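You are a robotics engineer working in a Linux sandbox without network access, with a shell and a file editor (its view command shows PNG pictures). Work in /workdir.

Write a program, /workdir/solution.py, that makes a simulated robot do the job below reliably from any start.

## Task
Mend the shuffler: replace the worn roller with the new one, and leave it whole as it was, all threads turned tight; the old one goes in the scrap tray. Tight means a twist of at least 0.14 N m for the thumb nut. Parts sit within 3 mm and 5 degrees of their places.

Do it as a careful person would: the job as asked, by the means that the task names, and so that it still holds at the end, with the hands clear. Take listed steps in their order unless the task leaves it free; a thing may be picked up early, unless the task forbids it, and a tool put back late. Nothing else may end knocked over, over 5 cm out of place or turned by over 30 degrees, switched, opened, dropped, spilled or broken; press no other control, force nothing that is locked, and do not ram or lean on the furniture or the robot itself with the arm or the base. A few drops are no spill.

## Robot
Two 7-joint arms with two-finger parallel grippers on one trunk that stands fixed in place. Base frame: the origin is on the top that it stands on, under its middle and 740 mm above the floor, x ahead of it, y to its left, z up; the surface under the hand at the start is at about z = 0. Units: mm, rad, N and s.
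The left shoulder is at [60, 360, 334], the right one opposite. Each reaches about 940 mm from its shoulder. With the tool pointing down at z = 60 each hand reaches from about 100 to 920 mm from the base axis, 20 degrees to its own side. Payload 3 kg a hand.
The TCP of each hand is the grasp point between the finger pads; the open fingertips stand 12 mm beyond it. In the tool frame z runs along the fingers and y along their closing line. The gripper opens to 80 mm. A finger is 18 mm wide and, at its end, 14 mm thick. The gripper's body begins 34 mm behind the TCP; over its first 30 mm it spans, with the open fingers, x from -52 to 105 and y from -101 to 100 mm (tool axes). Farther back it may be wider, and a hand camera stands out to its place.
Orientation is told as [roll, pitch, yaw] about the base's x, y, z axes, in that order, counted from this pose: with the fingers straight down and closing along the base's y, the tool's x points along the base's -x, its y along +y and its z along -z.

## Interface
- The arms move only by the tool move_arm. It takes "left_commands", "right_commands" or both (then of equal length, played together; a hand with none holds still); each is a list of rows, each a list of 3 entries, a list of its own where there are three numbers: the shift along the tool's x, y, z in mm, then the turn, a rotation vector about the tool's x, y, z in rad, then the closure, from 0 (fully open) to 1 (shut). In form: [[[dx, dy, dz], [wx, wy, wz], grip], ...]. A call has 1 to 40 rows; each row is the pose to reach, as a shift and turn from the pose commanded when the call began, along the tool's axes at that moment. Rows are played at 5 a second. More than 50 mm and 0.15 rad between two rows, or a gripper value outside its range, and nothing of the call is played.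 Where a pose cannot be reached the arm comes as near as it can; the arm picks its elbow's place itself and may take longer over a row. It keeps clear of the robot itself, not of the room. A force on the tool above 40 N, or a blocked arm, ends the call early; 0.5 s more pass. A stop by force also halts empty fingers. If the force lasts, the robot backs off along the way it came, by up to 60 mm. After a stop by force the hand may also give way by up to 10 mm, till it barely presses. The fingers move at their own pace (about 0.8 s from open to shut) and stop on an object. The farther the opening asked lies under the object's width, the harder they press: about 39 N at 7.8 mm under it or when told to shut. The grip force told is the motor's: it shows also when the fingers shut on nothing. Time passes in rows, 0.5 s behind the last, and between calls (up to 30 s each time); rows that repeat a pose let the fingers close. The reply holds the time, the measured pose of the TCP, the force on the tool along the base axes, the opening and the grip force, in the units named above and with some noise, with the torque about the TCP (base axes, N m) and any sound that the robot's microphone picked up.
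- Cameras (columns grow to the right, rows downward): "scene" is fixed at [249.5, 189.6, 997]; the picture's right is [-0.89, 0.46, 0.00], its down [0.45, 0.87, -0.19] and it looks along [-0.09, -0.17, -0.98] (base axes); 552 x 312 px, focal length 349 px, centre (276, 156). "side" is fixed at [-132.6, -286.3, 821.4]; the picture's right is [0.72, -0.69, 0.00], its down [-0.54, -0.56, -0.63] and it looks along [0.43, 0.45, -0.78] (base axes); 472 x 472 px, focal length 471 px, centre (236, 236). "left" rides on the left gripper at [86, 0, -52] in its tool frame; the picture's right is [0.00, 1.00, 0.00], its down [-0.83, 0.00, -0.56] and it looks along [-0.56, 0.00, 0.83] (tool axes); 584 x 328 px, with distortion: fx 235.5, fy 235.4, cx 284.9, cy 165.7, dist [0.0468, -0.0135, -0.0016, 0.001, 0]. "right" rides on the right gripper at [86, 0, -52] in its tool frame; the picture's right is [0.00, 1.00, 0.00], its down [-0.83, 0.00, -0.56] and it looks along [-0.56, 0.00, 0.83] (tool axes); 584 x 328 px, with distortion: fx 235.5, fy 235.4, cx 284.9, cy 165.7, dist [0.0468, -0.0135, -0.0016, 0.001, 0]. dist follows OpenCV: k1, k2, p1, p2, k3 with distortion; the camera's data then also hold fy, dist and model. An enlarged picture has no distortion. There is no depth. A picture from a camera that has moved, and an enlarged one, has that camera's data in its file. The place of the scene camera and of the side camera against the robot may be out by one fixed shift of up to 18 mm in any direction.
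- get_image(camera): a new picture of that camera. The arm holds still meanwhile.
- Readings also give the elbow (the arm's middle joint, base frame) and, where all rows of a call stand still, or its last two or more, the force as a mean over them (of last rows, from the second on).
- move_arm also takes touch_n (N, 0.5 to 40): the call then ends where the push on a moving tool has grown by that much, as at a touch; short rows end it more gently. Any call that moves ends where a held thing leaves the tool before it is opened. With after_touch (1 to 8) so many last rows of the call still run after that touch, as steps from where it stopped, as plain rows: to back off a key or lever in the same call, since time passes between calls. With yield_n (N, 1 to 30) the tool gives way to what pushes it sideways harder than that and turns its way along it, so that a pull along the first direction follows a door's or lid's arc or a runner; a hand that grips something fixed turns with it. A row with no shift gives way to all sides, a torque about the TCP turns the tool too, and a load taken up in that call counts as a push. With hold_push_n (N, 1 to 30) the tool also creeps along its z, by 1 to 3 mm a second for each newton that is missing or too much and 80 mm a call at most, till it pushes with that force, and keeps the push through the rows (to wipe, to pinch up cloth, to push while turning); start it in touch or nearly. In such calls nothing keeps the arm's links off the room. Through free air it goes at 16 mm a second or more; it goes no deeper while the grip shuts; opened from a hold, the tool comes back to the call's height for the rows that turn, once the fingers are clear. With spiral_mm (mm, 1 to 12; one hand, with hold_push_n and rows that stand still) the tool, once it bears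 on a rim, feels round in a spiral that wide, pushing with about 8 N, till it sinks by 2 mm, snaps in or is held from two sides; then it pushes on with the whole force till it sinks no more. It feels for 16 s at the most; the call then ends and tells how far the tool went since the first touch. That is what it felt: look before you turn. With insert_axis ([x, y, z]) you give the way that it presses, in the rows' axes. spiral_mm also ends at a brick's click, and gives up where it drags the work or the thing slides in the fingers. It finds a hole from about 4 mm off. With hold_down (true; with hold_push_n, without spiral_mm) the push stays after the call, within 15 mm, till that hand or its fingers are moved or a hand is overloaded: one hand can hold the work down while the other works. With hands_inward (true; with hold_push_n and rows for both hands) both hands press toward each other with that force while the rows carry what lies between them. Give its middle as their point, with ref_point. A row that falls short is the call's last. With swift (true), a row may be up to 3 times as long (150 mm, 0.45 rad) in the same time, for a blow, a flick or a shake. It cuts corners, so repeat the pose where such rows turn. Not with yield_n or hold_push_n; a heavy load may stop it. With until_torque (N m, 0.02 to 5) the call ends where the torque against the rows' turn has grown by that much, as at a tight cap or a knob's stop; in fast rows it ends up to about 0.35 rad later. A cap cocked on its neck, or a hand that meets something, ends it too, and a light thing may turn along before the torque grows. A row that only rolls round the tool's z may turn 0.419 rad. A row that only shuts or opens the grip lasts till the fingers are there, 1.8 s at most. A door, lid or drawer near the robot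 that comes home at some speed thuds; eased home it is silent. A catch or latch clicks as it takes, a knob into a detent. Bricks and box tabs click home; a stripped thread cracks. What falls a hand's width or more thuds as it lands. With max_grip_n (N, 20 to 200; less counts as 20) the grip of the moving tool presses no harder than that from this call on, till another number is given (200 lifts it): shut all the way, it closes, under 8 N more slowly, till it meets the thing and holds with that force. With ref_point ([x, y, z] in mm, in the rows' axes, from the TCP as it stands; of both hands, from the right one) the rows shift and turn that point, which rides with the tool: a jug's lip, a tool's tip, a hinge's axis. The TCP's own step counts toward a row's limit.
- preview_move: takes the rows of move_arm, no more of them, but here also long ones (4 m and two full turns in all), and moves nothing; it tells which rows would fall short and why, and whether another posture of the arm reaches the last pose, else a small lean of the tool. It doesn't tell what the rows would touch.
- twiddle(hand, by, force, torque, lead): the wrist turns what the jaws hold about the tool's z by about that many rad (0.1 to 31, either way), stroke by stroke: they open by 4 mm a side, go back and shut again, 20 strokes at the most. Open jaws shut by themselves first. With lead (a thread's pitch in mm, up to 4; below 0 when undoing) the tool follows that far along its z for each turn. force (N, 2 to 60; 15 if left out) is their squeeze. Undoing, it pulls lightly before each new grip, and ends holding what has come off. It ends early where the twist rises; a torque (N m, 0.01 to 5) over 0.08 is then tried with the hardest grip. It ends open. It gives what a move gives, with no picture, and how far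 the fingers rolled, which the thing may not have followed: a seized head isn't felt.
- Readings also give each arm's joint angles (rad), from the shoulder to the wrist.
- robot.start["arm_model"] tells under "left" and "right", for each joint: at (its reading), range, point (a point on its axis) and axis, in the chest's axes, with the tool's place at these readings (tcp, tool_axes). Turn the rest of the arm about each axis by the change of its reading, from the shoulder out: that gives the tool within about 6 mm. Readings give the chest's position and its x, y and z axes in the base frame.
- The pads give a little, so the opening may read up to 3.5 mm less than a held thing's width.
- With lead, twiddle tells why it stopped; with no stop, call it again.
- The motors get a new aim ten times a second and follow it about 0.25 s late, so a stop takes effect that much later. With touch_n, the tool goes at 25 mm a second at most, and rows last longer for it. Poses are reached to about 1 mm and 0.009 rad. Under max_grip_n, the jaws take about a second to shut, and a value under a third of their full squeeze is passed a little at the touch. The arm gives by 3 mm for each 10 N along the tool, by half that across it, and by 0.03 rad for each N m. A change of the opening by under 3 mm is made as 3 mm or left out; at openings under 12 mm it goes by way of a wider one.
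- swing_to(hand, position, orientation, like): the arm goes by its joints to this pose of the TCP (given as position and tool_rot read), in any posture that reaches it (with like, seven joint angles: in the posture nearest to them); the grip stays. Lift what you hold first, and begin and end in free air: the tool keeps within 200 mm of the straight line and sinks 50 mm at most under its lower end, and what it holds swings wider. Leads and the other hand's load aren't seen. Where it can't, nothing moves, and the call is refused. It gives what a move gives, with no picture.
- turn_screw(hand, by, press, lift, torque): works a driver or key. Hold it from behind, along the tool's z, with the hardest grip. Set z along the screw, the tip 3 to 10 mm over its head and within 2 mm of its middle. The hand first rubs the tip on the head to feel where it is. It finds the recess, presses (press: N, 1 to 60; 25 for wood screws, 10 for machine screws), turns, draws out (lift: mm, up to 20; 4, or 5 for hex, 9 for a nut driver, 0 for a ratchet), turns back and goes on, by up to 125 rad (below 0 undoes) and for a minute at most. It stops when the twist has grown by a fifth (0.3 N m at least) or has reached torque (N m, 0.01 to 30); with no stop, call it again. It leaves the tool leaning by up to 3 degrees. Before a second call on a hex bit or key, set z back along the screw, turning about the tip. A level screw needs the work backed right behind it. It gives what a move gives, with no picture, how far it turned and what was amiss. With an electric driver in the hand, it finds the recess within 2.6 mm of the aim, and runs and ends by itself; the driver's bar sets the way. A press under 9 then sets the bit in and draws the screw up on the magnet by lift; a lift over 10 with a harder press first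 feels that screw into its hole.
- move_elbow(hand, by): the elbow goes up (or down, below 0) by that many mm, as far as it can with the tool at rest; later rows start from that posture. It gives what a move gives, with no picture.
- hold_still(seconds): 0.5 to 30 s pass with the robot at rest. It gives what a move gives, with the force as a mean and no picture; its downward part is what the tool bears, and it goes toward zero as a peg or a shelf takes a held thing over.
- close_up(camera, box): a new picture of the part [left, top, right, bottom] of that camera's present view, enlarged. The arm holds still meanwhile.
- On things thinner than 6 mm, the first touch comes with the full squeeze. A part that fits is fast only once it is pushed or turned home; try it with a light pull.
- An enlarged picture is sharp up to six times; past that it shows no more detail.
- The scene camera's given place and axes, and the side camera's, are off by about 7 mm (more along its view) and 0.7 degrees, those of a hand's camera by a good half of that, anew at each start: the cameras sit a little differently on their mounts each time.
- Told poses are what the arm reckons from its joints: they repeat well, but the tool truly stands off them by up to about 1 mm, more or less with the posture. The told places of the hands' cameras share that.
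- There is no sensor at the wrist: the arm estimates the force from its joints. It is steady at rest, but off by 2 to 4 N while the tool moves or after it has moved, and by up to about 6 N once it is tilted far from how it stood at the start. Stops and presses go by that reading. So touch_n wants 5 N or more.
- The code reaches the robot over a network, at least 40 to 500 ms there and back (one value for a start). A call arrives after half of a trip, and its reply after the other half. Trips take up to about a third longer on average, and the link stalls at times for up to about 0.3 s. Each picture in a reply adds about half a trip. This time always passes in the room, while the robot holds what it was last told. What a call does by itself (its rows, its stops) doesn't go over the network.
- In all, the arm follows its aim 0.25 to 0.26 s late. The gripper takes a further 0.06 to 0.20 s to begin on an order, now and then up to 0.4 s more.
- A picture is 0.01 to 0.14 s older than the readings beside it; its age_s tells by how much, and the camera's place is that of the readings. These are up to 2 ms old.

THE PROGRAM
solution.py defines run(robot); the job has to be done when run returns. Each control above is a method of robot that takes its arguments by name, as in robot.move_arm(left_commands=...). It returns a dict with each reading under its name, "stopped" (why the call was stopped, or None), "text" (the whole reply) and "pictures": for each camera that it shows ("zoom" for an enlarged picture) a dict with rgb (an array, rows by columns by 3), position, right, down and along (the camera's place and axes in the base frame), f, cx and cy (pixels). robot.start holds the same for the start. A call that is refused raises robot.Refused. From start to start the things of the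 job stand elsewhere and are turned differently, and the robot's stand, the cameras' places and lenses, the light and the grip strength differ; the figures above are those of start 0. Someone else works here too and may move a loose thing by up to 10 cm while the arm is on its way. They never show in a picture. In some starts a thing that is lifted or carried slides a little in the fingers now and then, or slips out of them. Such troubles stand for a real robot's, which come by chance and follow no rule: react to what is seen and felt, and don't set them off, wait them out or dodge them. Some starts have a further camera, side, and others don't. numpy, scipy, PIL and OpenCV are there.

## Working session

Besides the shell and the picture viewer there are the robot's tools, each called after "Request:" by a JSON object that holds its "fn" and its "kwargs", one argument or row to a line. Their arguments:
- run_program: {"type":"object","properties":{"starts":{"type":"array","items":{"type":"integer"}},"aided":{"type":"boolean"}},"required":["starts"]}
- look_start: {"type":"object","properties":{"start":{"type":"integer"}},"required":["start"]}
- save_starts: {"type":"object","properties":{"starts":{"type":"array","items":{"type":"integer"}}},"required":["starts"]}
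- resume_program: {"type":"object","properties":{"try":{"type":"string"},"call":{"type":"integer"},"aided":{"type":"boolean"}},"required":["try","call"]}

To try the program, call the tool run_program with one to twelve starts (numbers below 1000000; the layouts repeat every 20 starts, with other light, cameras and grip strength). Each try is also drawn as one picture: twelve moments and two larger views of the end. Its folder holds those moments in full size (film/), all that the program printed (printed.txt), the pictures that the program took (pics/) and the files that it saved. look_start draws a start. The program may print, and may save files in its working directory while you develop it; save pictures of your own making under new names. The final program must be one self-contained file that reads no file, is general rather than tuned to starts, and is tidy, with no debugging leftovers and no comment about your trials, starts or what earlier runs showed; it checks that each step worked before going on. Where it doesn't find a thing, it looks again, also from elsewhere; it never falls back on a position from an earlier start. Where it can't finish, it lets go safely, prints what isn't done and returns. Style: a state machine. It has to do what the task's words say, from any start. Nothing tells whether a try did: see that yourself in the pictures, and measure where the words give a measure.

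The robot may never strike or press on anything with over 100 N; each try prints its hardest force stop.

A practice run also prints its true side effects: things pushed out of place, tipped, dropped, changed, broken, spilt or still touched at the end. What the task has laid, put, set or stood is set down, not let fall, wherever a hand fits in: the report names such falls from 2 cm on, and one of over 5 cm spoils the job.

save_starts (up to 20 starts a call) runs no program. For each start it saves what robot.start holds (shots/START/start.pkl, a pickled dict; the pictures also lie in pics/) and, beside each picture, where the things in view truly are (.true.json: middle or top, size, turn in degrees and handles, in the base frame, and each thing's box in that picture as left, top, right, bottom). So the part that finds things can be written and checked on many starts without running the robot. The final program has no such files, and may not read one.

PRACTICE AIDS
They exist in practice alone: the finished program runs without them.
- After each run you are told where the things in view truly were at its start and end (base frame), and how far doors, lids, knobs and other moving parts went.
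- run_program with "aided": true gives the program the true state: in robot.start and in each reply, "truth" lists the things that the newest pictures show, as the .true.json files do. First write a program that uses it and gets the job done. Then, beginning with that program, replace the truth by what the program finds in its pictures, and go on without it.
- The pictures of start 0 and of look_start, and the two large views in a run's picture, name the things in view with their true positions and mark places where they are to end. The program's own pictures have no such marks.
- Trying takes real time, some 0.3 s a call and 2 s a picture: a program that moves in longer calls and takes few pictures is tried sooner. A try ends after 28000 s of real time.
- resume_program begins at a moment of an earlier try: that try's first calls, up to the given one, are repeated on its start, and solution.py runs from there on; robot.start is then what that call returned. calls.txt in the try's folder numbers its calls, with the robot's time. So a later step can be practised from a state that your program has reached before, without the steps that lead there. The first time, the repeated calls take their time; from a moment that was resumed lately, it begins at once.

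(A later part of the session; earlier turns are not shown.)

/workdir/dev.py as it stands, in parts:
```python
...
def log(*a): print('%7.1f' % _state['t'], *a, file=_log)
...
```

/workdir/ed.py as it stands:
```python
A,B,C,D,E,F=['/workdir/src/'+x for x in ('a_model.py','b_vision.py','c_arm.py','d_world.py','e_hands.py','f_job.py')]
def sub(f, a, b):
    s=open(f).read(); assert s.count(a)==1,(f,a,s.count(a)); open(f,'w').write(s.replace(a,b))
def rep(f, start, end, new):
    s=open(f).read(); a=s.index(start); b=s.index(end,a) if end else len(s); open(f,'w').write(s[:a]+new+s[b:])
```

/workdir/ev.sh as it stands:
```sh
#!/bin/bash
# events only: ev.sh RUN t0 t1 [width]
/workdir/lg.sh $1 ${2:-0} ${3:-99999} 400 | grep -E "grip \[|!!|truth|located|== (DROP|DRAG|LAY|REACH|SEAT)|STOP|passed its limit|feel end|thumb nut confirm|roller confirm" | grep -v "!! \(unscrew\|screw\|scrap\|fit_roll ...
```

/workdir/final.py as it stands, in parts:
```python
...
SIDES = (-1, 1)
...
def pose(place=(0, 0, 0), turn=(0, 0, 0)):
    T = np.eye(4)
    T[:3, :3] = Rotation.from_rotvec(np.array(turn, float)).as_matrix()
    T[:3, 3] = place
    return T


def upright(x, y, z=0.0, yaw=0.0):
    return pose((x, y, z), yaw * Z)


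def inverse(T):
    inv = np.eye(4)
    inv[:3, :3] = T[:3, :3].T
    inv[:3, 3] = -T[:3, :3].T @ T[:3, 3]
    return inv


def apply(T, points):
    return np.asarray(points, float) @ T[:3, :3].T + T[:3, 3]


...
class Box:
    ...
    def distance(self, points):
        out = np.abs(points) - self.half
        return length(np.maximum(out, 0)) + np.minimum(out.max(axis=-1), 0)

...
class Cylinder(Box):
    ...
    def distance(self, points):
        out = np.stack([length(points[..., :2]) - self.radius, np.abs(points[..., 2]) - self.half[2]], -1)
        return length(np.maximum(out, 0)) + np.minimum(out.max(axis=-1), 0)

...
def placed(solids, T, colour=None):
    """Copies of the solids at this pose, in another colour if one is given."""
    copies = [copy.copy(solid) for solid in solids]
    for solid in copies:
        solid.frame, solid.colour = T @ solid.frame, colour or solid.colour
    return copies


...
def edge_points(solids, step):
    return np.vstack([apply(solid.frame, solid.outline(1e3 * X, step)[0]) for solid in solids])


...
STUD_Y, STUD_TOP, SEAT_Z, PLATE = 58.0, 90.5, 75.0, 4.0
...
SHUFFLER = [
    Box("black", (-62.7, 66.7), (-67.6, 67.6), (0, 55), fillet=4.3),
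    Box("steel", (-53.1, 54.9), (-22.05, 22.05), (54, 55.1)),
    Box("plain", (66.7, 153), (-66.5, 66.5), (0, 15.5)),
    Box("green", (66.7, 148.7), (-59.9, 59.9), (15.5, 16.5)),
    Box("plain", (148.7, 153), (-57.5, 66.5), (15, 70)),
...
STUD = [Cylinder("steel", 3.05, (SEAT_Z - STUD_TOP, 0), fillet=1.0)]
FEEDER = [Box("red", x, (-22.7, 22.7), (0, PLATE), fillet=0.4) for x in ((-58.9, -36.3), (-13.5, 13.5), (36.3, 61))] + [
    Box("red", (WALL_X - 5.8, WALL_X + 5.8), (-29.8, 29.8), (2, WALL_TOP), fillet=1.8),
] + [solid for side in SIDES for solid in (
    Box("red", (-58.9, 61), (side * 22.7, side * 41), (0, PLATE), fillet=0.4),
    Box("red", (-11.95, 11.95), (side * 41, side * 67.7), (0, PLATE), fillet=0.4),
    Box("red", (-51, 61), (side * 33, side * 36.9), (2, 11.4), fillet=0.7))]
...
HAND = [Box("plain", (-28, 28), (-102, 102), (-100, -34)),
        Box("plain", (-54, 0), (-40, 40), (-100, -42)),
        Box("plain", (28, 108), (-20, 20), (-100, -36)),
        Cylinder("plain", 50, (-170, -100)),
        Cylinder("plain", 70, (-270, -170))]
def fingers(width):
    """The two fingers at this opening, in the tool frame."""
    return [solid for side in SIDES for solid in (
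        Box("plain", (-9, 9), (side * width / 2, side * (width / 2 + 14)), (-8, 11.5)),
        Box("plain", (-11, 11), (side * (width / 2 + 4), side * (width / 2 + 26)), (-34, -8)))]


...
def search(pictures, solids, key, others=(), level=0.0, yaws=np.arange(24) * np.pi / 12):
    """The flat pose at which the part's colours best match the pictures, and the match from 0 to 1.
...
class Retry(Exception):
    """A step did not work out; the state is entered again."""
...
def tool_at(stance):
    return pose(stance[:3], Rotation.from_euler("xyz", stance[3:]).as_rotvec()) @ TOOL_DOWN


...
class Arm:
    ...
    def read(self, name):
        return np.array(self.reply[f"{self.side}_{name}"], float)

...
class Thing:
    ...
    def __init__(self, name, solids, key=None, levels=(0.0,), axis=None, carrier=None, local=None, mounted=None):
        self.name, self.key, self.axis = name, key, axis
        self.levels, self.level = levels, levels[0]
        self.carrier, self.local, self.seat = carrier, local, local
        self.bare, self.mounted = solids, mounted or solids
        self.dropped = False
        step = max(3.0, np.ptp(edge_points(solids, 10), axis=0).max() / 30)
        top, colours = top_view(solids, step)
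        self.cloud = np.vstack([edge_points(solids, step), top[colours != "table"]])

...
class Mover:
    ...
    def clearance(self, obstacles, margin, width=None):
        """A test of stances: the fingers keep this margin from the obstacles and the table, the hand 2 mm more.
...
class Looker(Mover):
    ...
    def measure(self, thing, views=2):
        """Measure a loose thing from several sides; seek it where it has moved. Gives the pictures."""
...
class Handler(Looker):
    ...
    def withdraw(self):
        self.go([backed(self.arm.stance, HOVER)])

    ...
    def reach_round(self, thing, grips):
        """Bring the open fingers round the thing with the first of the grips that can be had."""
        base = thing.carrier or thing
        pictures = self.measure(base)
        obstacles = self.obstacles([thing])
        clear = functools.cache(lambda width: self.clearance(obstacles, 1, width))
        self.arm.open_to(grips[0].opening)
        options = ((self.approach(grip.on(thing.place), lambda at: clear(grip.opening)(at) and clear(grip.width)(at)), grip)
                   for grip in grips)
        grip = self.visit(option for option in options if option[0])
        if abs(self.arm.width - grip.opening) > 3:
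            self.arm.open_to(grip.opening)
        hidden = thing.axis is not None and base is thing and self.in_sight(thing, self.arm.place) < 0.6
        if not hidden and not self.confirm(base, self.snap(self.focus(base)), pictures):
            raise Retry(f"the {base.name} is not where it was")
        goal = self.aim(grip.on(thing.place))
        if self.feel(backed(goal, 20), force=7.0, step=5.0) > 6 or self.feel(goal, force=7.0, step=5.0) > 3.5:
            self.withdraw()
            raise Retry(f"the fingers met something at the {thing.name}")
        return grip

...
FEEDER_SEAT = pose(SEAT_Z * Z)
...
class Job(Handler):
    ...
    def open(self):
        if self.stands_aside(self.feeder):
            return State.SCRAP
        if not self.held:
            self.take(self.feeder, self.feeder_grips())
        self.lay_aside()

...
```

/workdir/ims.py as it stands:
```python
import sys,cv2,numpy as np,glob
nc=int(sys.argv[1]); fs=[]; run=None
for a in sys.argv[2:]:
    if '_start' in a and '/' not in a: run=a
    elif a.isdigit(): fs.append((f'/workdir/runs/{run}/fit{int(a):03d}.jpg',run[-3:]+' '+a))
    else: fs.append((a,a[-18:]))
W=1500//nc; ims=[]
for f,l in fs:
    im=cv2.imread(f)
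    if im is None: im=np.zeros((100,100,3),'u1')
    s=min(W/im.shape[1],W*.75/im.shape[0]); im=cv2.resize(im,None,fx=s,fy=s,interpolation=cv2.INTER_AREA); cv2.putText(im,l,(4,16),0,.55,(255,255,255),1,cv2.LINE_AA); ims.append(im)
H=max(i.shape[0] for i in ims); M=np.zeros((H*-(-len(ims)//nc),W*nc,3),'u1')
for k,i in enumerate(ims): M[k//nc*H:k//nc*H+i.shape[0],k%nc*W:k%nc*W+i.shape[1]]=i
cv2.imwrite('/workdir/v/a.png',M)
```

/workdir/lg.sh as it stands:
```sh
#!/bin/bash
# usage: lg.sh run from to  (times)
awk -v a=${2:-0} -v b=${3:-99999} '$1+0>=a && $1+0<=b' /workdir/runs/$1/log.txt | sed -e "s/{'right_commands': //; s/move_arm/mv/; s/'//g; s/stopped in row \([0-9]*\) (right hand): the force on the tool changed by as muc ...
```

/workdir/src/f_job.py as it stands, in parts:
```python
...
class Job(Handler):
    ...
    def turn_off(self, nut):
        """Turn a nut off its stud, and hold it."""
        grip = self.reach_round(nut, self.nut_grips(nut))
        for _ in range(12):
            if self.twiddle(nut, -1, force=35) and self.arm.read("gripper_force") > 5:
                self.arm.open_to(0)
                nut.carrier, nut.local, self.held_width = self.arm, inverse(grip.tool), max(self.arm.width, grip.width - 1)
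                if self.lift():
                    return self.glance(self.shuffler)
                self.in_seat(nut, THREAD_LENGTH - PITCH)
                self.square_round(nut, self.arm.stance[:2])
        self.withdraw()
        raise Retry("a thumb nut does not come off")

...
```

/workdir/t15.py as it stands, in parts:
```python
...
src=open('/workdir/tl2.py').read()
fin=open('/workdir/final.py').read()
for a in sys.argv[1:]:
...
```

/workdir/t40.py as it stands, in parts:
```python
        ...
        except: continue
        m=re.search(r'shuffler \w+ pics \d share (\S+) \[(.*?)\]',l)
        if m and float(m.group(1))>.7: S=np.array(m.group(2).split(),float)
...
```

```bash
cd /workdir; grep -n "!! screw\|!! calib\|!! close" runs/043_start{40,41,59,52,51}/log.txt | cut -c1-140; t=$(grep -m1 "!! screw" runs/043_start40/log.txt | awk '{print int($1)}'); ./ev.sh 043_start40 $((t-25)) $((t+330)) 200 | grep -v "feel end" | head -60
```

```text
runs/043_start40/log.txt:376:  783.4 !! screw Retry('the thumb nut is not where it was')
runs/043_start40/log.txt:413:  813.7 !! screw Retry('the thumb nut does not lie as it did')
runs/043_start40/log.txt:451:  869.1 !! screw Retry("the arm stopped on its way: stopped in row 17 (right hand): the arm was blocked (arm ne
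runs/043_start40/log.txt:486:  912.0 !! screw Retry('the fingers met something at the thumb nut')
runs/043_start40/log.txt:522:  950.5 !! screw Retry('the fingers met something at the thumb nut')
runs/043_start40/log.txt:555:  988.9 !! screw Retry('the fingers met something at the thumb nut')
runs/043_start40/log.txt:590: 1026.0 !! screw Retry('the fingers met something at the thumb nut')
runs/043_start40/log.txt:644: 1092.4 !! screw Retry('a thumb nut does not stand upright yet')
runs/043_start40/log.txt:700: 1195.2 !! screw Retry('a thumb nut had to be set upright')
runs/043_start41/log.txt:380:  798.5 !! screw Retry('the thumb nut is not where it was')
runs/043_start41/log.txt:410:  827.4 !! screw Retry('the thumb nut does not lie as it did')
runs/043_start41/log.txt:475:  950.4 !! screw Retry('a thumb nut had to be set upright')
runs/043_start59/log.txt:417: 1019.8 !! screw Retry('the thumb nut is not seen in its place')
runs/043_start52/log.txt:25:   29.1 !! calibrate Retry('the arm stopped on its way: the arm fell short')
runs/043_start51/log.txt:324:  768.2 !! close Retry('the card feeder is not where it was')
runs/043_start51/log.txt:380:  844.1 !! close Retry('the arm stopped on its way: the arm fell short')
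 766.9 == REACH_ROUND thumb nut
 772.2 fit173 thumb nut confirm share 0.89 [181.2 81. -0.9 0. -0. 179.7] d [ 0.3 0.06 -0.92 0.01 -0.01 -0. ] 0.0s
 777.0 fit174 thumb nut confirm share 0.86 [181.7 81.4 -0.7 -0. -0. 179.7] d [-0.45 -0.4 -0.73 -0.01 -0.02 -0. ] 0.0s
 777.0 fit175 thumb nut confirm pics 2 share 0.85 [181.5 81.2 -0.4 0. -0. 179.7] d [ 0.14 0.15 -0.36 0.02 -0.01 0. ] 0.0s
 783.4 truth thumb nut [218, 142, 10] 161/74
 783.4 fit176 thumb nut confirm share 0.00 [181.5 81.2 0. 0. 0. 179.7] d [0. 0. 0. 0. 0. 0.] 0.0s
 783.4 fit177 thumb nut confirm share 0.00 [181.5 81.2 0. 0. 0. 179.7] d [0. 0. 0. 0. 0. 0.] 0.0s
 783.4 fit178 thumb nut confirm share 0.00 [181.5 81.2 0. 0. 0. 179.7] d [0. 0. 0. 0. 0. 0.] 0.0s
 783.4 !! reach_round Retry(the thumb nut is not where it was)
 800.4 == REACH_ROUND thumb nut
 805.7 fit192 thumb nut confirm share 0.00 [181.5 81.2 0. 0. 0. 179.7] d [0. 0. 0. 0. 0. 0.] 0.0s
 805.7 fit193 thumb nut confirm share 0.00 [181.5 81.2 0. 0. 0. 179.7] d [0. 0. 0. 0. 0. 0.] 0.0s
 805.7 fit194 thumb nut confirm share 0.00 [181.5 81.2 0. 0. 0. 179.7] d [0. 0. 0. 0. 0. 0.] 0.0s
 809.8 fit195 thumb nut confirm share 0.11 [217.1 129.4 -0. -0. 0. 158.8] d [-0.15 0.37 -0. -0. 0. -0. ] 0.0s
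 809.8 fit196 thumb nut confirm share 0.27 [216.1 132.9 -0.1 -0. -0. 158.8] d [ 2.06 -2.48 -0.06 -0. -0. -0. ] 0.0s
 809.8 fit197 thumb nut confirm share 0.36 [220. 137.8 0. -0. 0. 158.9] d [ 0.22 -8.45 0.04 -0.01 0. 0. ] 0.0s
 813.7 fit198 thumb nut confirm share 0.35 [221.8 137.5 0. -0. 0. 72.9] d [ 1.06 -0.41 0.01 -0. 0. 0. ] 0.0s
 813.7 fit199 thumb nut confirm share 0.32 [221.7 138. -0. -0. 0. 72.9] d [ 1.45 -0.25 -0.03 -0. 0.01 0. ] 0.0s
 813.7 fit200 thumb nut confirm share 0.36 [221.8 142.1 -0. 0. 0. 72.9] d [ 5.38 0.92 -0.05 0. 0. -0. ] 0.0s
 813.7 !! reach_round Retry(the thumb nut does not lie as it did)
 841.4 located thumb nut [223.1 152.6 6.7 -74.4 0. 159.7] None centre [219.1 141.9 9.9] tilt 74
 853.1 == REACH_ROUND thumb nut
 858.2 fit223 thumb nut confirm share 0.91 [222.9 152.9 7.2 -74.5 -0.1 160.1] d [ 0.24 -0.49 -0.09 -0.09 -0.45 0. ] 0.0s
 863.0 fit224 thumb nut confirm share 1.00 [222.9 152.7 7. -74.7 -0.1 160. ] d [ 0.19 -0.26 0.1 -0.3 -0.3 0. ] 0.0s
 869.1 !! reach_round Retry("the arm stopped on its way: stopped in row 17 (right hand): the arm was blocked (arm near the robots body); the commanded pose is now the measured one")
 886.5 == REACH_ROUND thumb nut
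 891.6 fit233 thumb nut confirm share 0.93 [222.5 153.1 7. -74.5 -0.1 160.1] d [ 0.67 -0.34 -0.21 -0.09 -0.39 -0. ] 0.0s
 896.4 fit234 thumb nut confirm share 0.97 [222.8 152.7 7.1 -74.6 -0.1 160. ] d [ 0.23 -0.37 0.13 -0.15 -0.38 0. ] 0.0s
 906.3 fit235 thumb nut confirm share 0.84 [222.9 153.1 6.8 -74.4 0. 159.5] d [ 0.35 -0.2 -0.37 0.06 0.17 -0. ] 0.0s
 912.0 !! reach_round Retry(the fingers met something at the thumb nut)
 925.7 == REACH_ROUND thumb nut
 932.0 fit246 thumb nut confirm share 0.99 [222.8 152.3 6.9 -74.7 -0.1 159.9] d [ 0.17 -0.04 0.39 -0.27 -0.25 -0. ] 0.0s
 936.8 fit247 thumb nut confirm share 0.94 [222.6 152.9 7.1 -74.5 -0.1 160. ] d [ 0.5 -0.36 -0.01 -0.11 -0.38 -0. ] 0.0s
 945.9 fit248 thumb nut confirm share 0.97 [222.3 152.8 7.1 -74.5 -0. 159.8] d [ 0.8 -0.31 0.17 -0.06 -0.16 0. ] 0.0s
 950.5 !! reach_round Retry(the fingers met something at the thumb nut)
 964.2 == REACH_ROUND thumb nut
 969.4 fit257 thumb nut confirm share 0.95 [223. 152.6 7.1 -74.5 -0.1 160. ] d [ 0.08 -0.37 0.19 -0.09 -0.39 -0. ] 0.0s
 974.2 fit258 thumb nut confirm share 0.94 [222.6 153. 7.1 -74.5 -0.1 160.1] d [ 0.54 -0.39 -0.09 -0.13 -0.42 0. ] 0.0s
 984.1 fit259 thumb nut confirm share 0.98 [222.7 152.9 7.2 -74.5 -0.1 160.2] d [ 0.41 -0.53 0.03 -0.05 -0.51 0. ] 0.0s
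 988.9 !! reach_round Retry(the fingers met something at the thumb nut)
 1002.9 == REACH_ROUND thumb nut
 1008.0 fit270 thumb nut confirm share 1.00 [222.9 152.6 6.9 -74.8 -0.1 160. ] d [ 0.14 -0.15 0.09 -0.43 -0.33 -0. ] 0.0s
 1012.8 fit271 thumb nut confirm share 0.94 [222.6 152.7 7.3 -74.6 -0.1 160.1] d [ 0.46 -0.54 0.2 -0.15 -0.45 0. ] 0.0s
 1021.0 fit272 thumb nut confirm share 0.98 [222.6 152.8 7.4 -74.3 -0.1 160.2] d [ 0.45 -0.64 0.17 0.1 -0.53 0. ] 0.0s
 1026.0 !! reach_round Retry(the fingers met something at the thumb nut)
 1039.8 == REACH_ROUND thumb nut
 1044.9 fit283 thumb nut confirm share 0.98 [222.5 152.4 7. -74.8 -0.1 160. ] d [ 0.44 -0.14 0.43 -0.37 -0.35 -0. ] 0.0s
 1049.7 fit284 thumb nut confirm share 0.91 [222.4 152.8 7.4 -74.6 -0.1 160.1] d [ 0.69 -0.62 0.24 -0.17 -0.42 0. ] 0.0s
 1059.4 fit285 thumb nut confirm share 0.94 [222.9 152.6 7.4 -74.4 -0.2 160.3] d [ 0.18 -0.67 0.23 -0. -0.61 0. ] 0.0s
 1062.0 grip [ 1.6 -9.5 11.9 90. -0. 42.2] 42 [-0.27 -0.26 0. ]
 1065.3 == LAY
 1066.7 truth thumb nut [218, 142, 32] 175/90
 1072.2 truth thumb nut [378, -131, 57] 171/91
 1082.9 truth thumb nut [376, -131, 11] 170/90
 1092.4 located thumb nut [ 378.6 -119.7 10.4 -89.8 -0. 170.1] None centre [ 376.5 -131.4 10.4] tilt 89
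```

```bash
cd /workdir; ./lg.sh 043_start40 860 1027 230 | grep -E "TOUCH|feel end|blocked|== REACH|#[0-9]+ mv [0-9]+\} .*w 4[12]" | cut -c1-200 | head -40; cat > t44.py <<'E'
import sys,re
exec(open('final.py').read())
np.set_printoptions(precision=2,suppress=True)
run,t0,t1=sys.argv[1],float(sys.argv[2]),float(sys.argv[3])
studs = [solid for side in SIDES for solid in placed(STUD, pose((0, side * STUD_Y, STUD_TOP)))]
for l in open('runs/%s/log.txt'%run):
    m=re.search(r'shuffler \w+ pics \d share (\S+) \[(.*?)\]',l)
    if m and float(m.group(1))>.7: v=np.array(m.group(2).split(),float); S=upright(v[0],v[1],0,np.radians(v[5]))
    if 'the force on the tool changed' in l and t0<float(l.split()[0])<t1:
        m=re.search(r'-> \[(.*?)\] \[(.*?)\] F \[(.*?)\] w (\S+)',l)
        st=np.array((m.group(1)+','+m.group(2)).split(','),float); w=float(m.group(4))
        tool=tool_at(st); P=apply(S,edge_points(SHUFFLER+studs+placed(FEEDER,FEEDER_SEAT),1)); Q=apply(inverse(tool),P)
        out=[]
        for k,s in enumerate(fingers(w)+HAND):
            d=s.distance(apply(inverse(s.frame),Q)); i=d.argmin()
            if d[i]<12: out.append((k,float(round(d[i],1)),apply(inverse(S),P[i]).round().tolist(),Q[i].round().tolist()))
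            z=apply(tool,edge_points([s],2))[:,2].min()
            if z<10: out.append((k,'z',float(round(z,1))))
        print(l[:8],st,m.group(3),out)
E
python3 t44.py 043_start40 860 1070 | cut -c1-330
```

```text
 869.1 #400 mv 20} -> [200.2, 128.8, 98.0] [-0.199, -0.452, 0.953] F [-0.3, -0.1, -1.6] w 38.1 0.1 q56 [0.1, -0.0] >> stopped in row 17 (right hand): the arm was blocked (arm near the robots body); th
 869.1 !! reach_round Retry("the arm stopped on its way: stopped in row 17 (right hand): the arm was blocked (arm near the robots body); the commanded pose is now the measured one")
 869.1 !! screw Retry("the arm stopped on its way: stopped in row 17 (right hand): the arm was blocked (arm near the robots body); the commanded pose is now the measured one")
 886.5 == REACH_ROUND thumb nut
 905.3 #425 mv 2} -> [199.2, 123.5, 49.2] [0.195, 0.6, -2.192] F [0.5, -0.2, 0.6] w 42.0 0.2 q56 [-2.0, 0.1] 
 907.7 feel end err [ 0.6 -0.46 -0.17 0.01 0. 0. ]
 908.9 #429 mv 4, touch_n: 7.0} -> [209.2, 130.9, 31.2] [0.206, 0.6, -2.187] F [-0.5, -1.0, 1.2] w 42.0 0.0 q56 [-2.0, 0.1] >> TOUCH 
 910.0 #430 mv 3, touch_n: 7.0} -> [208.9, 132.2, 29.7] [0.197, 0.606, -2.187] F [-3.0, -1.9, 0.7] w 41.7 0.1 q56 [-2.0, 0.1] >> TOUCH 
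 911.0 #431 mv 3, touch_n: 7.0} -> [209.1, 131.8, 29.8] [0.195, 0.604, -2.191] F [-3.9, -1.6, -1.0] w 41.7 0.0 q56 [-2.0, 0.1] >> TOUCH 
 911.0 feel end err [-6.95 -3.8 8.61 -0.01 0. -0. ]
 912.0 #432 mv 2} -> [193.7, 119.9, 58.6] [0.194, 0.593, -2.189] F [0.3, 0.7, -0.9] w 42.0 0.0 q56 [-1.9, 0.1] 
 925.7 == REACH_ROUND thumb nut
 944.9 #457 mv 2} -> [197.0, 119.5, 45.4] [0.208, 0.77, -2.183] F [1.5, 0.5, -0.6] w 42.0 0.0 q56 [-2.2, 0.4] 
 947.2 feel end err [-0.16 0.15 -0.15 0.01 0. 0. ]
 948.5 #461 mv 4, touch_n: 7.0} -> [209.9, 130.5, 27.9] [0.192, 0.77, -2.195] F [-1.3, -0.1, -0.7] w 42.0 0.1 q56 [-2.2, 0.4] >> TOUCH 
 949.5 #462 mv 3, touch_n: 7.0} -> [209.9, 130.5, 28.1] [0.192, 0.772, -2.195] F [-1.2, -0.3, -0.1] w 42.0 0.0 q56 [-2.2, 0.4] >> TOUCH 
 949.5 feel end err [-6. -4.89 7.12 -0.01 0. -0.01]
 950.5 #463 mv 2} -> [190.6, 115.4, 53.2] [0.19, 0.77, -2.194] F [0.5, 0.3, -0.2] w 42.0 0.2 q56 [-2.2, 0.4] 
 964.2 == REACH_ROUND thumb nut
 983.0 #487 mv 2} -> [197.0, 119.8, 41.7] [0.0, 0.768, -2.452] F [0.3, 0.1, 0.7] w 42.0 0.1 q56 [-2.2, 0.5] 
 985.3 feel end err [ 1.08 0.11 0.73 0. -0. -0. ]
 986.9 #491 mv 4, touch_n: 7.0} -> [211.7, 133.9, 20.0] [0.005, 0.777, -2.44] F [-1.1, 0.8, 0.1] w 42.0 0.1 q56 [-2.2, 0.6] >> TOUCH 
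 988.0 #492 mv 2, touch_n: 7.0} -> [211.9, 133.7, 20.3] [0.002, 0.77, -2.447] F [-1.2, 0.4, 0.4] w 42.0 0.1 q56 [-2.2, 0.5] >> TOUCH 
 988.0 feel end err [-4.04 -1.68 3.29 0. 0. 0. ]
 988.9 #493 mv 2} -> [194.0, 117.2, 45.7] [0.0, 0.77, -2.447] F [0.3, 0.4, -0.6] w 42.0 0.0 q56 [-2.2, 0.6] 
 1002.9 == REACH_ROUND thumb nut
 1019.9 #517 mv 2} -> [198.3, 121.2, 50.0] [-0.005, 0.7, -2.452] F [1.1, 0.5, -0.1] w 42.0 0.1 q56 [-2.2, 0.2] 
 1022.4 feel end err [ 0.2 -0.02 0.3 -0.01 0. -0. ]
 1024.0 #521 mv 5, touch_n: 7.0} -> [212.2, 132.1, 27.8] [0.005, 0.697, -2.447] F [0.7, -0.5, 0.4] w 42.0 0.0 q56 [-2.2, 0.2] >> TOUCH 
 1025.1 #522 mv 2, touch_n: 7.0} -> [212.2, 132.6, 27.8] [0.005, 0.696, -2.449] F [-0.4, -0.4, 0.6] w 42.0 0.1 q56 [-2.2, 0.2] >> TOUCH 
 1025.1 feel end err [-3.82 -2.85 4.69 0.01 -0. 0. ]
 1026.0 #523 mv 2} -> [195.5, 118.0, 54.7] [0.0, 0.698, -2.447] F [0.1, 0.5, -0.2] w 42.0 0.1 q56 [-2.2, 0.3] 
  908.9  [209.2  130.9   31.2    0.21   0.6   -2.19] -0.5, -1.0, 1.2 [(3, 4.3, [67.0, -68.0, 52.0], [11.0, 51.0, -7.0])]
  910.0  [208.9  132.2   29.7    0.2    0.61  -2.19] -3.0, -1.9, 0.7 [(0, 'z', 9.8), (3, 5.3, [67.0, -68.0, 50.0], [10.0, 52.0, -7.0])]
  911.0  [209.1  131.8   29.8    0.2    0.6   -2.19] -3.9, -1.6, -1.0 [(0, 'z', 10.0), (3, 4.9, [67.0, -68.0, 50.0], [10.0, 52.0, -7.0])]
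  948.5  [209.9  130.5   27.9    0.19   0.77  -2.19] -1.3, -0.1, -0.7 [(0, 'z', 8.9), (2, 11.4, [67.0, -68.0, 21.0], [-5.0, 46.0, 14.0]), (3, 4.8, [67.0, -68.0, 48.0], [13.0, 50.0, -5.0])]
  949.5  [209.9  130.5   28.1    0.19   0.77  -2.19] -1.2, -0.3, -0.1 [(0, 'z', 9.1), (2, 11.4, [67.0, -68.0, 21.0], [-5.0, 46.0, 14.0]), (3, 4.8, [67.0, -68.0, 48.0], [13.0, 50.0, -5.0])]
  986.9  [211.7  133.9   20.     0.01   0.78  -2.44] -1.1, 0.8, 0.1 [(0, 'z', 5.4), (2, 'z', 5.6), (3, 5.8, [67.0, -68.0, 34.0], [15.0, 48.0, -4.0])]
  988.0  [211.9  133.7   20.3    0.     0.77  -2.45] -1.2, 0.4, 0.4 [(0, 'z', 5.7), (2, 'z', 5.8), (3, 5.9, [67.0, -68.0, 34.0], [15.0, 48.0, -4.0])]
 1024.0  [212.2  132.1   27.8    0.01   0.7   -2.45] 0.7, -0.5, 0.4 [(2, 11.4, [67.0, -68.0, 21.0], [3.0, 46.0, 11.0]), (3, 5.7, [67.0, -68.0, 41.0], [15.0, 47.0, -4.0])]
 1025.1  [212.2  132.6   27.8    0.01   0.7   -2.45] -0.4, -0.4, 0.6 [(2, 11.8, [67.0, -68.0, 20.0], [2.0, 47.0, 12.0]), (3, 5.5, [67.0, -68.0, 41.0], [15.0, 47.0, -4.0])]
```

```bash
cd /workdir; python3 ims.py 2 043_start40 235 248 259 272; grep -n "def fingers" -A6 src/a_model.py | head -3; ls /workdir/start0/pics
```

```text
279:def fingers(width):
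280-    """The two fingers at this opening, in the tool frame."""
281-    return [solid for side in SIDES for solid in (
000_left.json
000_left.png
000_right.json
000_right.png
000_scene.json
000_scene.png
000_side.json
000_side.png
```

View /workdir/v/a.png

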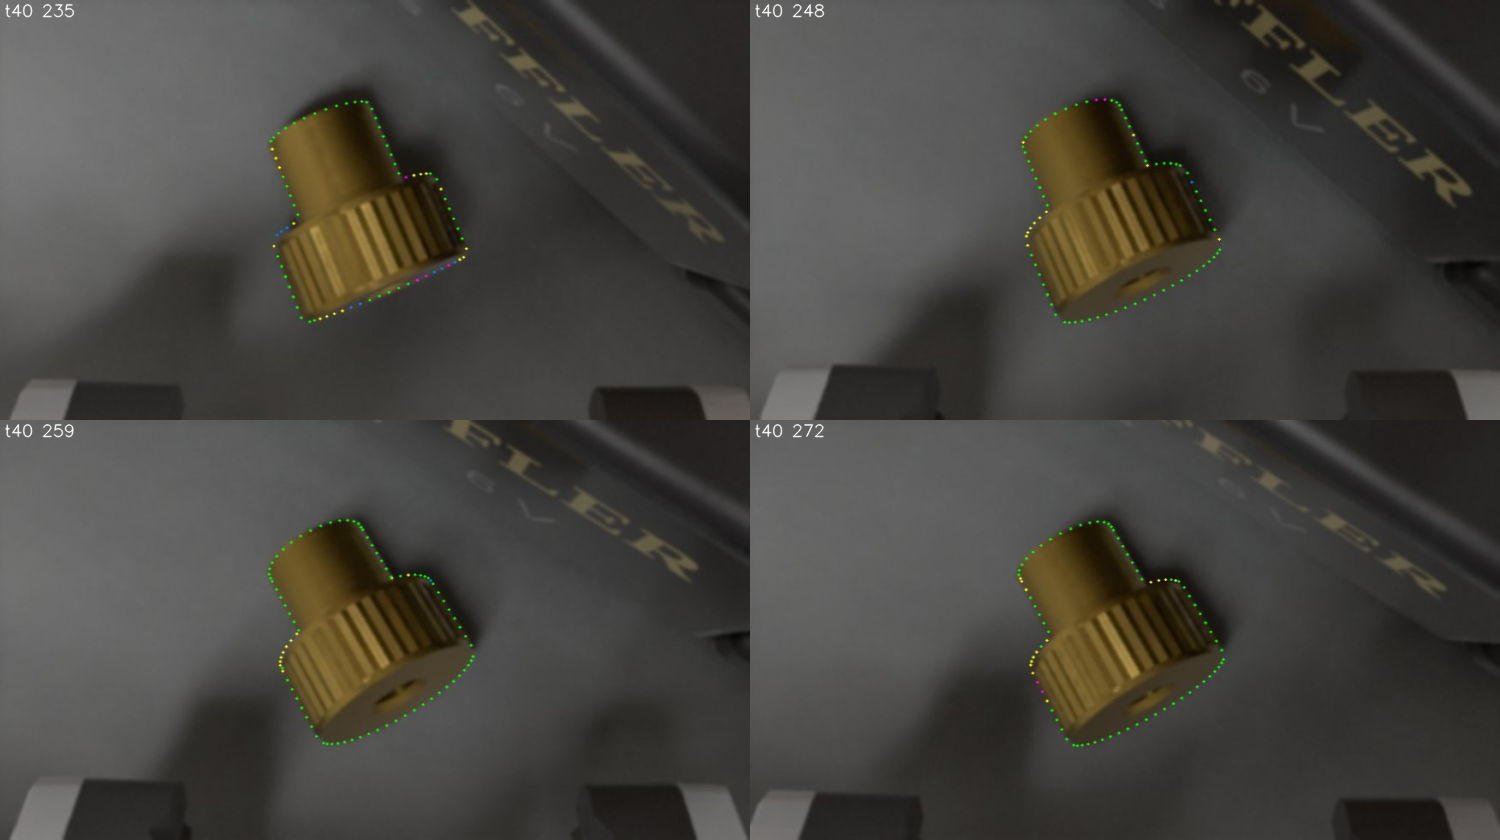

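View /workdir/start0/pics/000_right.png

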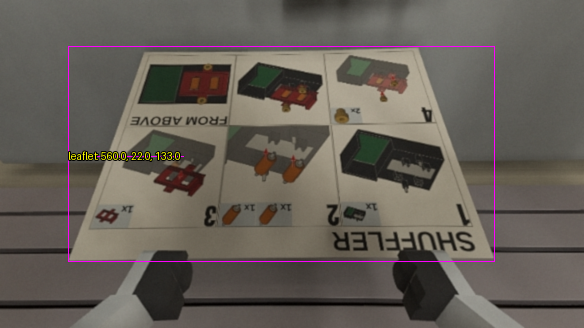

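```bash
cd /workdir; python3 - <<'E'
from ed import *
sub(E,'''        """Bring the open fingers round the thing with the first of the grips that can be had."""
        base = thing.carrier or thing
        pictures = self.measure(base)
        obstacles = self.obstacles([thing])
        clear = functools.cache(lambda width: self.clearance(obstacles, 1, width))
''','''        """Bring the open fingers round the thing with the first of the grips that can be had.
        Where they meet something, the next try leaves them more room."""
        base = thing.carrier or thing
        pictures = self.measure(base)
        obstacles, margin, thing.room = self.obstacles([thing]), 1 + thing.room, 0
        clear = functools.cache(lambda width: self.clearance(obstacles, margin, width))
''')
sub(E,'''            self.withdraw()
            raise Retry(f"the fingers met something''','''            thing.room = margin + 1
            self.withdraw()
            raise Retry(f"the fingers met something''')
sub(D,"        self.dropped = False\n","        self.dropped, self.room = False, 0\n")
E
./lg.sh 043_start59 995 1075 190 | grep -v "feel from\|preview" | head -50; ./lg.sh 043_start52 20 45 250; ./lg.sh 043_start51 825 850 230 | grep -v "fit[0-9]"
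```

```text
 1002.9 #348 twiddle {hand: right, by: 1.5, lead: 1.0, force: 20, torque: 0.28} -> [315.1, 102.9, 100.7] [-0.005, -0.004, -0.902] F [1.8, -1.1, 0.7] w 33.3 0.1 q56 [0.1, 0.5] >> fingers roll
 1004.1 #349 mv 2} -> [315.1, 102.9, 100.6] [-0.005, -0.004, -0.902] F [1.8, -1.2, 0.7] w 38.2 0.1 q56 [0.1, 0.5] 
 1005.2 #350 mv 2} -> [315.2, 103.4, 135.8] [-0.003, -0.004, -0.902] F [-0.1, -1.3, 1.0] w 38.2 0.1 q56 [0.1, 0.6] 
 1007.4 #352 mv 7} -> [380.7, 61.2, 186.0] [0.004, 0.353, -0.895] F [0.2, 0.6, 0.4] w 38.2 0.0 q56 [0.6, 0.7] 
 1008.6 truth card shuffler [345, 35, 46] -117/0; card feeder [367, 75, 90] -117/0; feed roller [378, 99, 69] -117/11; thumb nut [315, 103, 91] -9/0
 1008.6 fit147 shuffler confirm pics 1 share 0.88 [ 365.9 76.5 -0.7 -0.1 0.1 -117.4] d [ 0.26 -0.73 -0.72 -0.11 0.07 -0.04] 0.1s
 1014.4 #356 mv 22} -> [360.8, 62.1, 208.0] [0.003, 0.157, 1.78] F [0.5, -0.3, 0.5] w 38.2 0.1 q56 [-0.1, 0.9] 
 1018.7 #357 mv 18} -> [346.9, 62.4, 208.9] [-0.002, 0.0, -2.47] F [-0.3, -0.1, 1.7] w 38.2 0.1 q56 [-0.0, 0.7] 
 1019.8 fit148 shuffler confirm pics 1 share 0.81 [ 366.6 76.7 -0.7 -0. 0. -117.3] d [-0.56 0.52 -0.68 -0.04 0.03 0.02] 0.1s
 1019.8 fit149 shuffler confirm pics 1 share 0.80 [ 366.6 76.7 -0.7 -0. 0. -117.4] d [-0.55 0.52 -0.68 -0.04 0.03 0.01] 0.2s
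 1019.8 fit150 shuffler confirm pics 1 share 0.81 [ 366.6 76.8 -0.7 -0. 0. -117.4] d [-0.56 0.52 -0.67 -0.04 0.03 0.01] 0.2s
 1019.8 fit151 shuffler confirm pics 2 share 0.85 [ 365.9 76.5 -1.4 -0.1 -0.1 -117.4] d [ 0.56 -0.48 -1.39 -0.1 -0.07 -0. ] 0.2s
 1019.8 fit152 thumb nut sighted pics 2 share 0.35 [ 314.5 103.2 79. -0. -0.1 -117.4] d [-0.15 0.06 0.95 -0.05 -0.1 -0. ] 0.0s
 1019.8 fit153 thumb nut sighted pics 2 share 0.34 [ 314.5 103.3 79.1 -0.1 -0.1 -117.4] d [-0.19 0.05 1.08 -0.07 -0.05 -0. ] 0.0s
 1019.8 fit154 thumb nut sighted pics 2 share 0.34 [ 314.5 103.3 79.1 -0.1 -0.1 -117.4] d [-0.18 0.05 1.03 -0.05 -0.07 -0. ] 0.1s
 1019.8 !! screw Retry(the thumb nut is not seen in its place)
 1019.8 == RECOVER
 1022.0 #360 mv 2, touch_n: 15} -> [346.8, 62.4, 208.9] [-0.002, 0.0, -2.47] F [-0.4, 0.0, 1.4] w 38.2 0.1 q56 [-0.0, 0.7] 
 1023.1 #361 mv 2} -> [346.8, 62.4, 208.9] [-0.002, 0.0, -2.47] F [-0.2, 0.0, 1.7] w 38.2 0.1 q56 [-0.0, 0.7] 
 1024.2 fit155 shuffler confirm pics 1 share 0.77 [ 366.4 76.7 -0.7 -0.1 0.1 -117.4] d [-0.47 0.31 -0.73 -0.08 0.05 -0.09] 0.1s
 1024.2 fit156 shuffler confirm pics 1 share 0.75 [ 366.6 76.9 -0.4 -0.1 0. -117.5] d [-0.67 0.36 -0.41 -0.06 0.03 -0.18] 0.2s
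 1024.2 fit157 shuffler confirm pics 1 share 0.76 [ 366.6 76.9 -0.4 -0.1 0. -117.5] d [-0.66 0.37 -0.44 -0.05 0.04 -0.15] 0.2s
 1027.1 #365 mv 6} -> [342.1, 71.5, 208.9] [0.0, 0.002, -2.862] F [1.0, -0.7, -0.4] w 38.2 0.0 q56 [-0.0, 0.7] 
 1028.3 fit158 shuffler confirm pics 1 share 0.86 [ 366.7 76.5 -0.5 -0.1 0.1 -117.4] d [ 0.07 0.37 -0.48 -0.08 0.11 0.07] 0.1s
 1032.5 #369 mv 15} -> [359.8, 102.6, 208.7] [0.007, 0.0, 1.85] F [1.3, -0.2, -0.4] w 38.2 0.0 q56 [-0.0, 0.8] 
 1033.6 fit159 shuffler confirm pics 1 share 0.85 [ 366.4 76. -0.4 -0.1 -0. -117.3] d [ 0.55 -0.03 -0.38 -0.07 -0.05 0.07] 0.1s
 1033.6 fit160 shuffler confirm pics 1 share 0.84 [ 366.4 76. -0.4 -0.1 -0. -117.3] d [ 0.55 -0.03 -0.4 -0.07 -0.05 0.06] 0.1s
 1033.6 fit161 shuffler confirm pics 1 share 0.84 [ 366.4 76. -0.4 -0.1 -0. -117.3] d [ 0.55 -0.03 -0.4 -0.07 -0.05 0.07] 0.2s
 1033.6 fit162 shuffler confirm pics 2 share 0.87 [ 366.5 76.3 -0.8 -0.2 0.1 -117.3] d [-0.28 -0.12 -0.8 -0.16 0.06 -0.02] 0.2s
 1033.6 == LOCATE thumb nut
 1036.8 #373 mv 7} -> [311.3, 113.5, 174.4] [-0.002, 0.004, 1.849] F [0.3, -1.7, 1.0] w 38.2 0.1 q56 [-0.0, 0.7] 
 1042.0 #377 mv 15} -> [324.4, 106.2, 175.0] [-0.002, -0.004, 0.283] F [0.2, -0.5, 0.6] w 38.2 0.1 q56 [0.0, 0.7] 
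 1048.2 #381 mv 20} -> [314.9, 98.3, 175.0] [-0.007, -0.002, 2.857] F [1.1, -0.4, 1.2] w 38.2 0.0 q56 [-0.1, 0.7] 
 1051.3 #382 mv 12} -> [309.7, 94.2, 174.9] [0.002, 0.0, -2.079] F [-0.1, -0.8, -1.3] w 38.2 0.1 q56 [-0.1, 0.7] 
 1052.5 located thumb nut [ 313.3 103.5 77.9 -4.5 0. -110.4] None centre [314.2 103.1 89.8] tilt 4 
 1052.5 overlays up to 165
 1052.5 == SCREW
 1052.5 == REACH_ROUND thumb nut
 1055.3 #386 mv 5} -> [354.5, 56.1, 209.0] [-0.005, -0.002, -2.077] F [-0.6, -0.1, -0.1] w 38.2 0.1 q56 [-0.0, 0.7] 
 1056.4 fit166 shuffler confirm pics 1 share 0.91 [ 366.5 76.6 -0.7 -0. 0. -117.3] d [-0.29 -0.06 -0.66 -0.03 0.02 0.01] 0.1s
 1061.3 #390 mv 18} -> [350.6, 98.3, 208.1] [0.002, 0.003, 2.244] F [1.6, -1.5, -0.1] w 38.2 0.1 q56 [-0.0, 0.8] 
 1062.4 fit167 shuffler confirm pics 1 share 0.91 [ 366.4 76.2 -0.5 -0. -0. -117.3] d [ 0.49 0.05 -0.47 -0.04 -0. -0.01] 0.1s
 1062.4 fit168 shuffler confirm pics 2 share 0.91 [ 366.2 76.4 -1. -0.1 -0.1 -117.3] d [-0.17 -0.25 -1.03 -0.12 -0.07 0.07] 0.2s
 1064.0 #393 mv 2} -> [350.6, 98.4, 208.2] [0.002, 0.003, 2.244] F [1.6, -1.4, -0.2] w 38.2 0.0 q56 [-0.0, 0.8] 
 1067.3 #395 mv 12} -> [314.5, 103.1, 136.6] [-0.003, -0.002, 1.619] F [-0.2, -0.6, 0.7] w 38.2 0.1 q56 [-0.1, 0.6] 
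 1068.4 fit169 shuffler confirm pics 1 share 0.92 [ 366.3 76.1 -1.2 -0. -0.1 -117.4] d [ 0.26 0.19 -1.17 -0.03 -0.05 -0.19] 0.1s
 1068.4 fit170 shuffler confirm pics 3 share 0.93 [ 366.2 76.3 -1.2 -0.1 -0.1 -117.3] d [-0.15 -0.19 -1.25 -0.15 -0.08 0.15] 0.3s
 1070.5 #398 mv 4, touch_n: 7.0} -> [314.7, 103.1, 121.0] [-0.003, -0.002, 1.619] F [-0.2, -0.9, 1.7] w 38.2 0.0 q56 [-0.1, 0.5] 
 1070.5 feel end err [ 0.08 0.17 -0.56 -0. -0. 0. ]
 1071.9 #399 mv 4, touch_n: 7.0} -> [314.6, 102.6, 101.6] [0.007, 0.005, 1.62] F [0.8, 0.1, 0.5] w 38.2 0.2 q56 [-0.1, 0.5] 
 21.2 #14 mv 15} -> [300.3, 280.7, 310.6] [-0.002, -0.003, 1.698] F [0.5, -0.7, -2.1] w 80.2 0.0 q56 [-0.2, 1.2] 
 22.3 search red 0.63 [175.5 162.9 0. 0. 0. -20.5] 0.2s
 22.3 search red 0.77 [173.6 166.3 0. 0. 0. -18.1] 0.2s
 22.3 search red 0.32 [144.5 195. 0. 0. 0. -58.5] 0.2s
 22.3 search blue 0.84 [ 304. -149.2 0. 0. 0. -89.9] 0.2s
 22.3 search blue 0.05 [342.9 -88.9 0. 0. 0. -15. ] 0.1s
 22.3 search blue 0.00 None 0.0s
 22.3 search orange 0.88 [340.6 314.9 19. 0. 0. -75.4] 0.1s
 22.3 search orange 0.93 [340.6 320.7 19. 0. 0. -84.8] 0.1s
 22.3 search orange 0.98 [339.4 318.4 19. 0. 0. -83.7] 0.2s
 22.3 == CALIBRATE
 22.3 preview row 3, 4, 5 (row 3: the arm would meet the other arm; short by 24.0 mm and 0.14 rad; another posture of the arm reaches the last pose)
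 29.1 #19 mv 23} -> [148.1, 172.0, 221.7] [0.0, 0.004, 2.873] F [-2.3, 0.3, -0.8] w 80.2 0.0 q56 [-0.1, 0.8] 
 29.1 !! calibrate Retry(the arm stopped on its way: the arm fell short)
 29.1 == CALIBRATE
 31.8 #21 mv 10} -> [148.9, 152.4, 205.6] [-0.005, -0.005, -2.618] F [-0.2, 1.1, -1.5] w 80.2 0.1 q56 [-0.1, 0.7] 
 32.9 fit002 ? calibrate pics 1 share 0.91 [177.1 161.2 0.3 -0. 0. -18.4] d [ 4.89 -3.75 0.33 -0.04 0.03 -0.28] 0.2s
 37.2 #25 mv 16} -> [185.9, 143.2, 184.5] [0.0, 0.002, 2.092] F [-2.2, 0.0, -1.7] w 80.2 0.1 q56 [-0.1, 0.7] 
 38.4 fit003 ? calibrate pics 1 share 0.90 [172. 160.8 0.4 0. -0. -18.4] d [-4.72 -1.99 0.43 0.01 -0.01 -0.03] 0.2s
 42.9 #29 mv 17} -> [189.7, 171.3, 184.7] [-0.003, 0.353, 0.522] F [-3.4, -2.7, -2.4] w 80.2 0.0 q56 [0.2, 1.1] 
 44.0 fit004 ? calibrate pics 1 share 0.90 [171.5 166.3 0.8 -0. -0.1 -18.3] d [-2.21 5.03 0.84 -0.04 -0.1 0.03] 0.2s
 826.3 #322 mv 6, touch_n: 9.0} -> [307.2, -372.1, 42.5] [-0.007, 0.7, 1.251] F [2.0, 1.7, -1.1] w 11.8 38.7 q56 [-0.6, 0.6] 
 826.3 == SEAT shuffler
 827.5 truth card feeder [358, -391, 37] -18/0
 827.5 hold124 card feeder d [ 0.2 -0.4 0.2 -0. -0. 0. ] centre [ 358.2 -391.1 36.2] tilt 0 0.98 1
 832.6 #326 mv 18} -> [181.7, 76.3, 135.0] [-0.002, 0.705, 1.174] F [1.3, 0.3, 0.5] w 11.8 39.6 q56 [0.3, 1.5] 
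 833.8 truth card feeder [231, 54, 129] -23/0
 835.5 hold128 card feeder d [-0.3 0.1 0.2 -0. -0.2 0. ] centre [231.1 53.3 128.4] tilt 0 0.97 1
 835.5 feel from err [-1.73 0.06 19.17 -0. 0. 0. ]
 837.5 #331 mv 5, touch_n: 8.0} -> [183.6, 75.6, 116.4] [0.0, 0.705, 1.164] F [1.3, 0.7, -0.1] w 11.8 38.5 q56 [0.3, 1.4] 
 837.5 feel end err [ 0.07 -0.65 0.47 -0. 0. -0.01]
 837.5 feel from err [ 0.07 -0.65 25.97 -0. 0. -0.01]
 840.7 #332 mv 13, touch_n: 5.0} -> [183.4, 76.7, 96.0] [-0.002, 0.704, 1.166] F [1.1, -0.4, 1.5] w 11.8 38.9 q56 [0.4, 1.4] >> TOUCH 
 842.0 #333 mv 3, touch_n: 5.0} -> [183.6, 76.8, 95.7] [-0.004, 0.702, 1.166] F [1.3, 0.2, 0.7] w 11.8 39.2 q56 [0.4, 1.4] >> TOUCH 
 842.0 feel end err [ 0.07 0.56 5.27 -0.01 -0. -0. ]
 843.2 #334 mv 2} -> [183.6, 76.7, 95.7] [0.008, 0.7, 1.173] F [2.0, 0.4, 0.2] w 25.2 0.0 q56 [0.4, 1.4] 
 844.1 #335 mv 2} -> [184.4, 78.7, 97.5] [0.008, 0.7, 1.173] F [1.9, 0.8, -1.5] w 25.2 0.1 q56 [0.4, 1.4] 
 844.1 !! close Retry(the arm stopped on its way: the arm fell short)
 844.1 == RECOVER
 846.5 #336 mv 8, touch_n: 15} -> [184.5, 78.3, 127.4] [0.008, 0.7, 1.173] F [0.9, 0.1, -0.4] w 25.2 0.1 q56 [0.3, 1.4] 
 848.0 #337 mv 2} -> [184.5, 78.2, 127.3] [0.008, 0.7, 1.173] F [0.9, 0.1, -0.4] w 40.0 0.1 q56 [0.3, 1.4] 
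 849.1 truth card feeder [232, 54, 90] -23/0
 849.1 == CLOSE
```

```bash
cd /workdir && cat mk.sh && wc -l src/*.py && grep -n "room" src/*.py
```

```text
#!/bin/bash
cd /workdir; cat src/*.py > final.py; python3 -m pyflakes final.py 2>/dev/null
if [ "$1" = final ]; then cp final.py solution.py; else cat final.py dev.py $1 > solution.py; fi
python3 -c "import ast;ast.parse(open('solution.py').read())"; wc -l final.py
  283 src/a_model.py
  291 src/b_vision.py
  145 src/c_arm.py
  447 src/d_world.py
  267 src/e_hands.py
  433 src/f_job.py
 1866 total
src/d_world.py:17:        self.dropped, self.room = False, 0
src/d_world.py:77:        """The room to leave round the things: more with a load, and most while a lost part may lie on any."""
src/d_world.py:139:        roomy, narrow = (self.clearance(clouds, margin) for margin in (self.berth, 2))
src/d_world.py:147:            way = self.skim([start, up, over, goal] if swerve else [up, over], roomy)
src/d_world.py:154:            path = [*aside, *way[bends], [way[-1], *itertools.takewhile(roomy, descent)][-1], goal]
src/d_world.py:279:        """Pictures of the cameras that stand in the room."""
src/e_hands.py:68:        """Ways to set the fingertips on the thing and draw it a stroke toward more room, best first."""
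src/e_hands.py:97:        Where they meet something, the next try leaves them more room."""
src/e_hands.py:100:        obstacles, margin, thing.room = self.obstacles([thing]), 1 + thing.room, 0
src/e_hands.py:113:            thing.room = margin + 1
src/e_hands.py:203:        """Some points of the table with room for the held thing. Those come first that suit it best and don't
src/f_job.py:19:    """Holds on a roller, each with its awkwardness. Where room is short the hand leans and pitches, keeps to
src/f_job.py:34:    Where room is short the fingers take it by its ends or its shank, or come askew and square it as they shut."""
```

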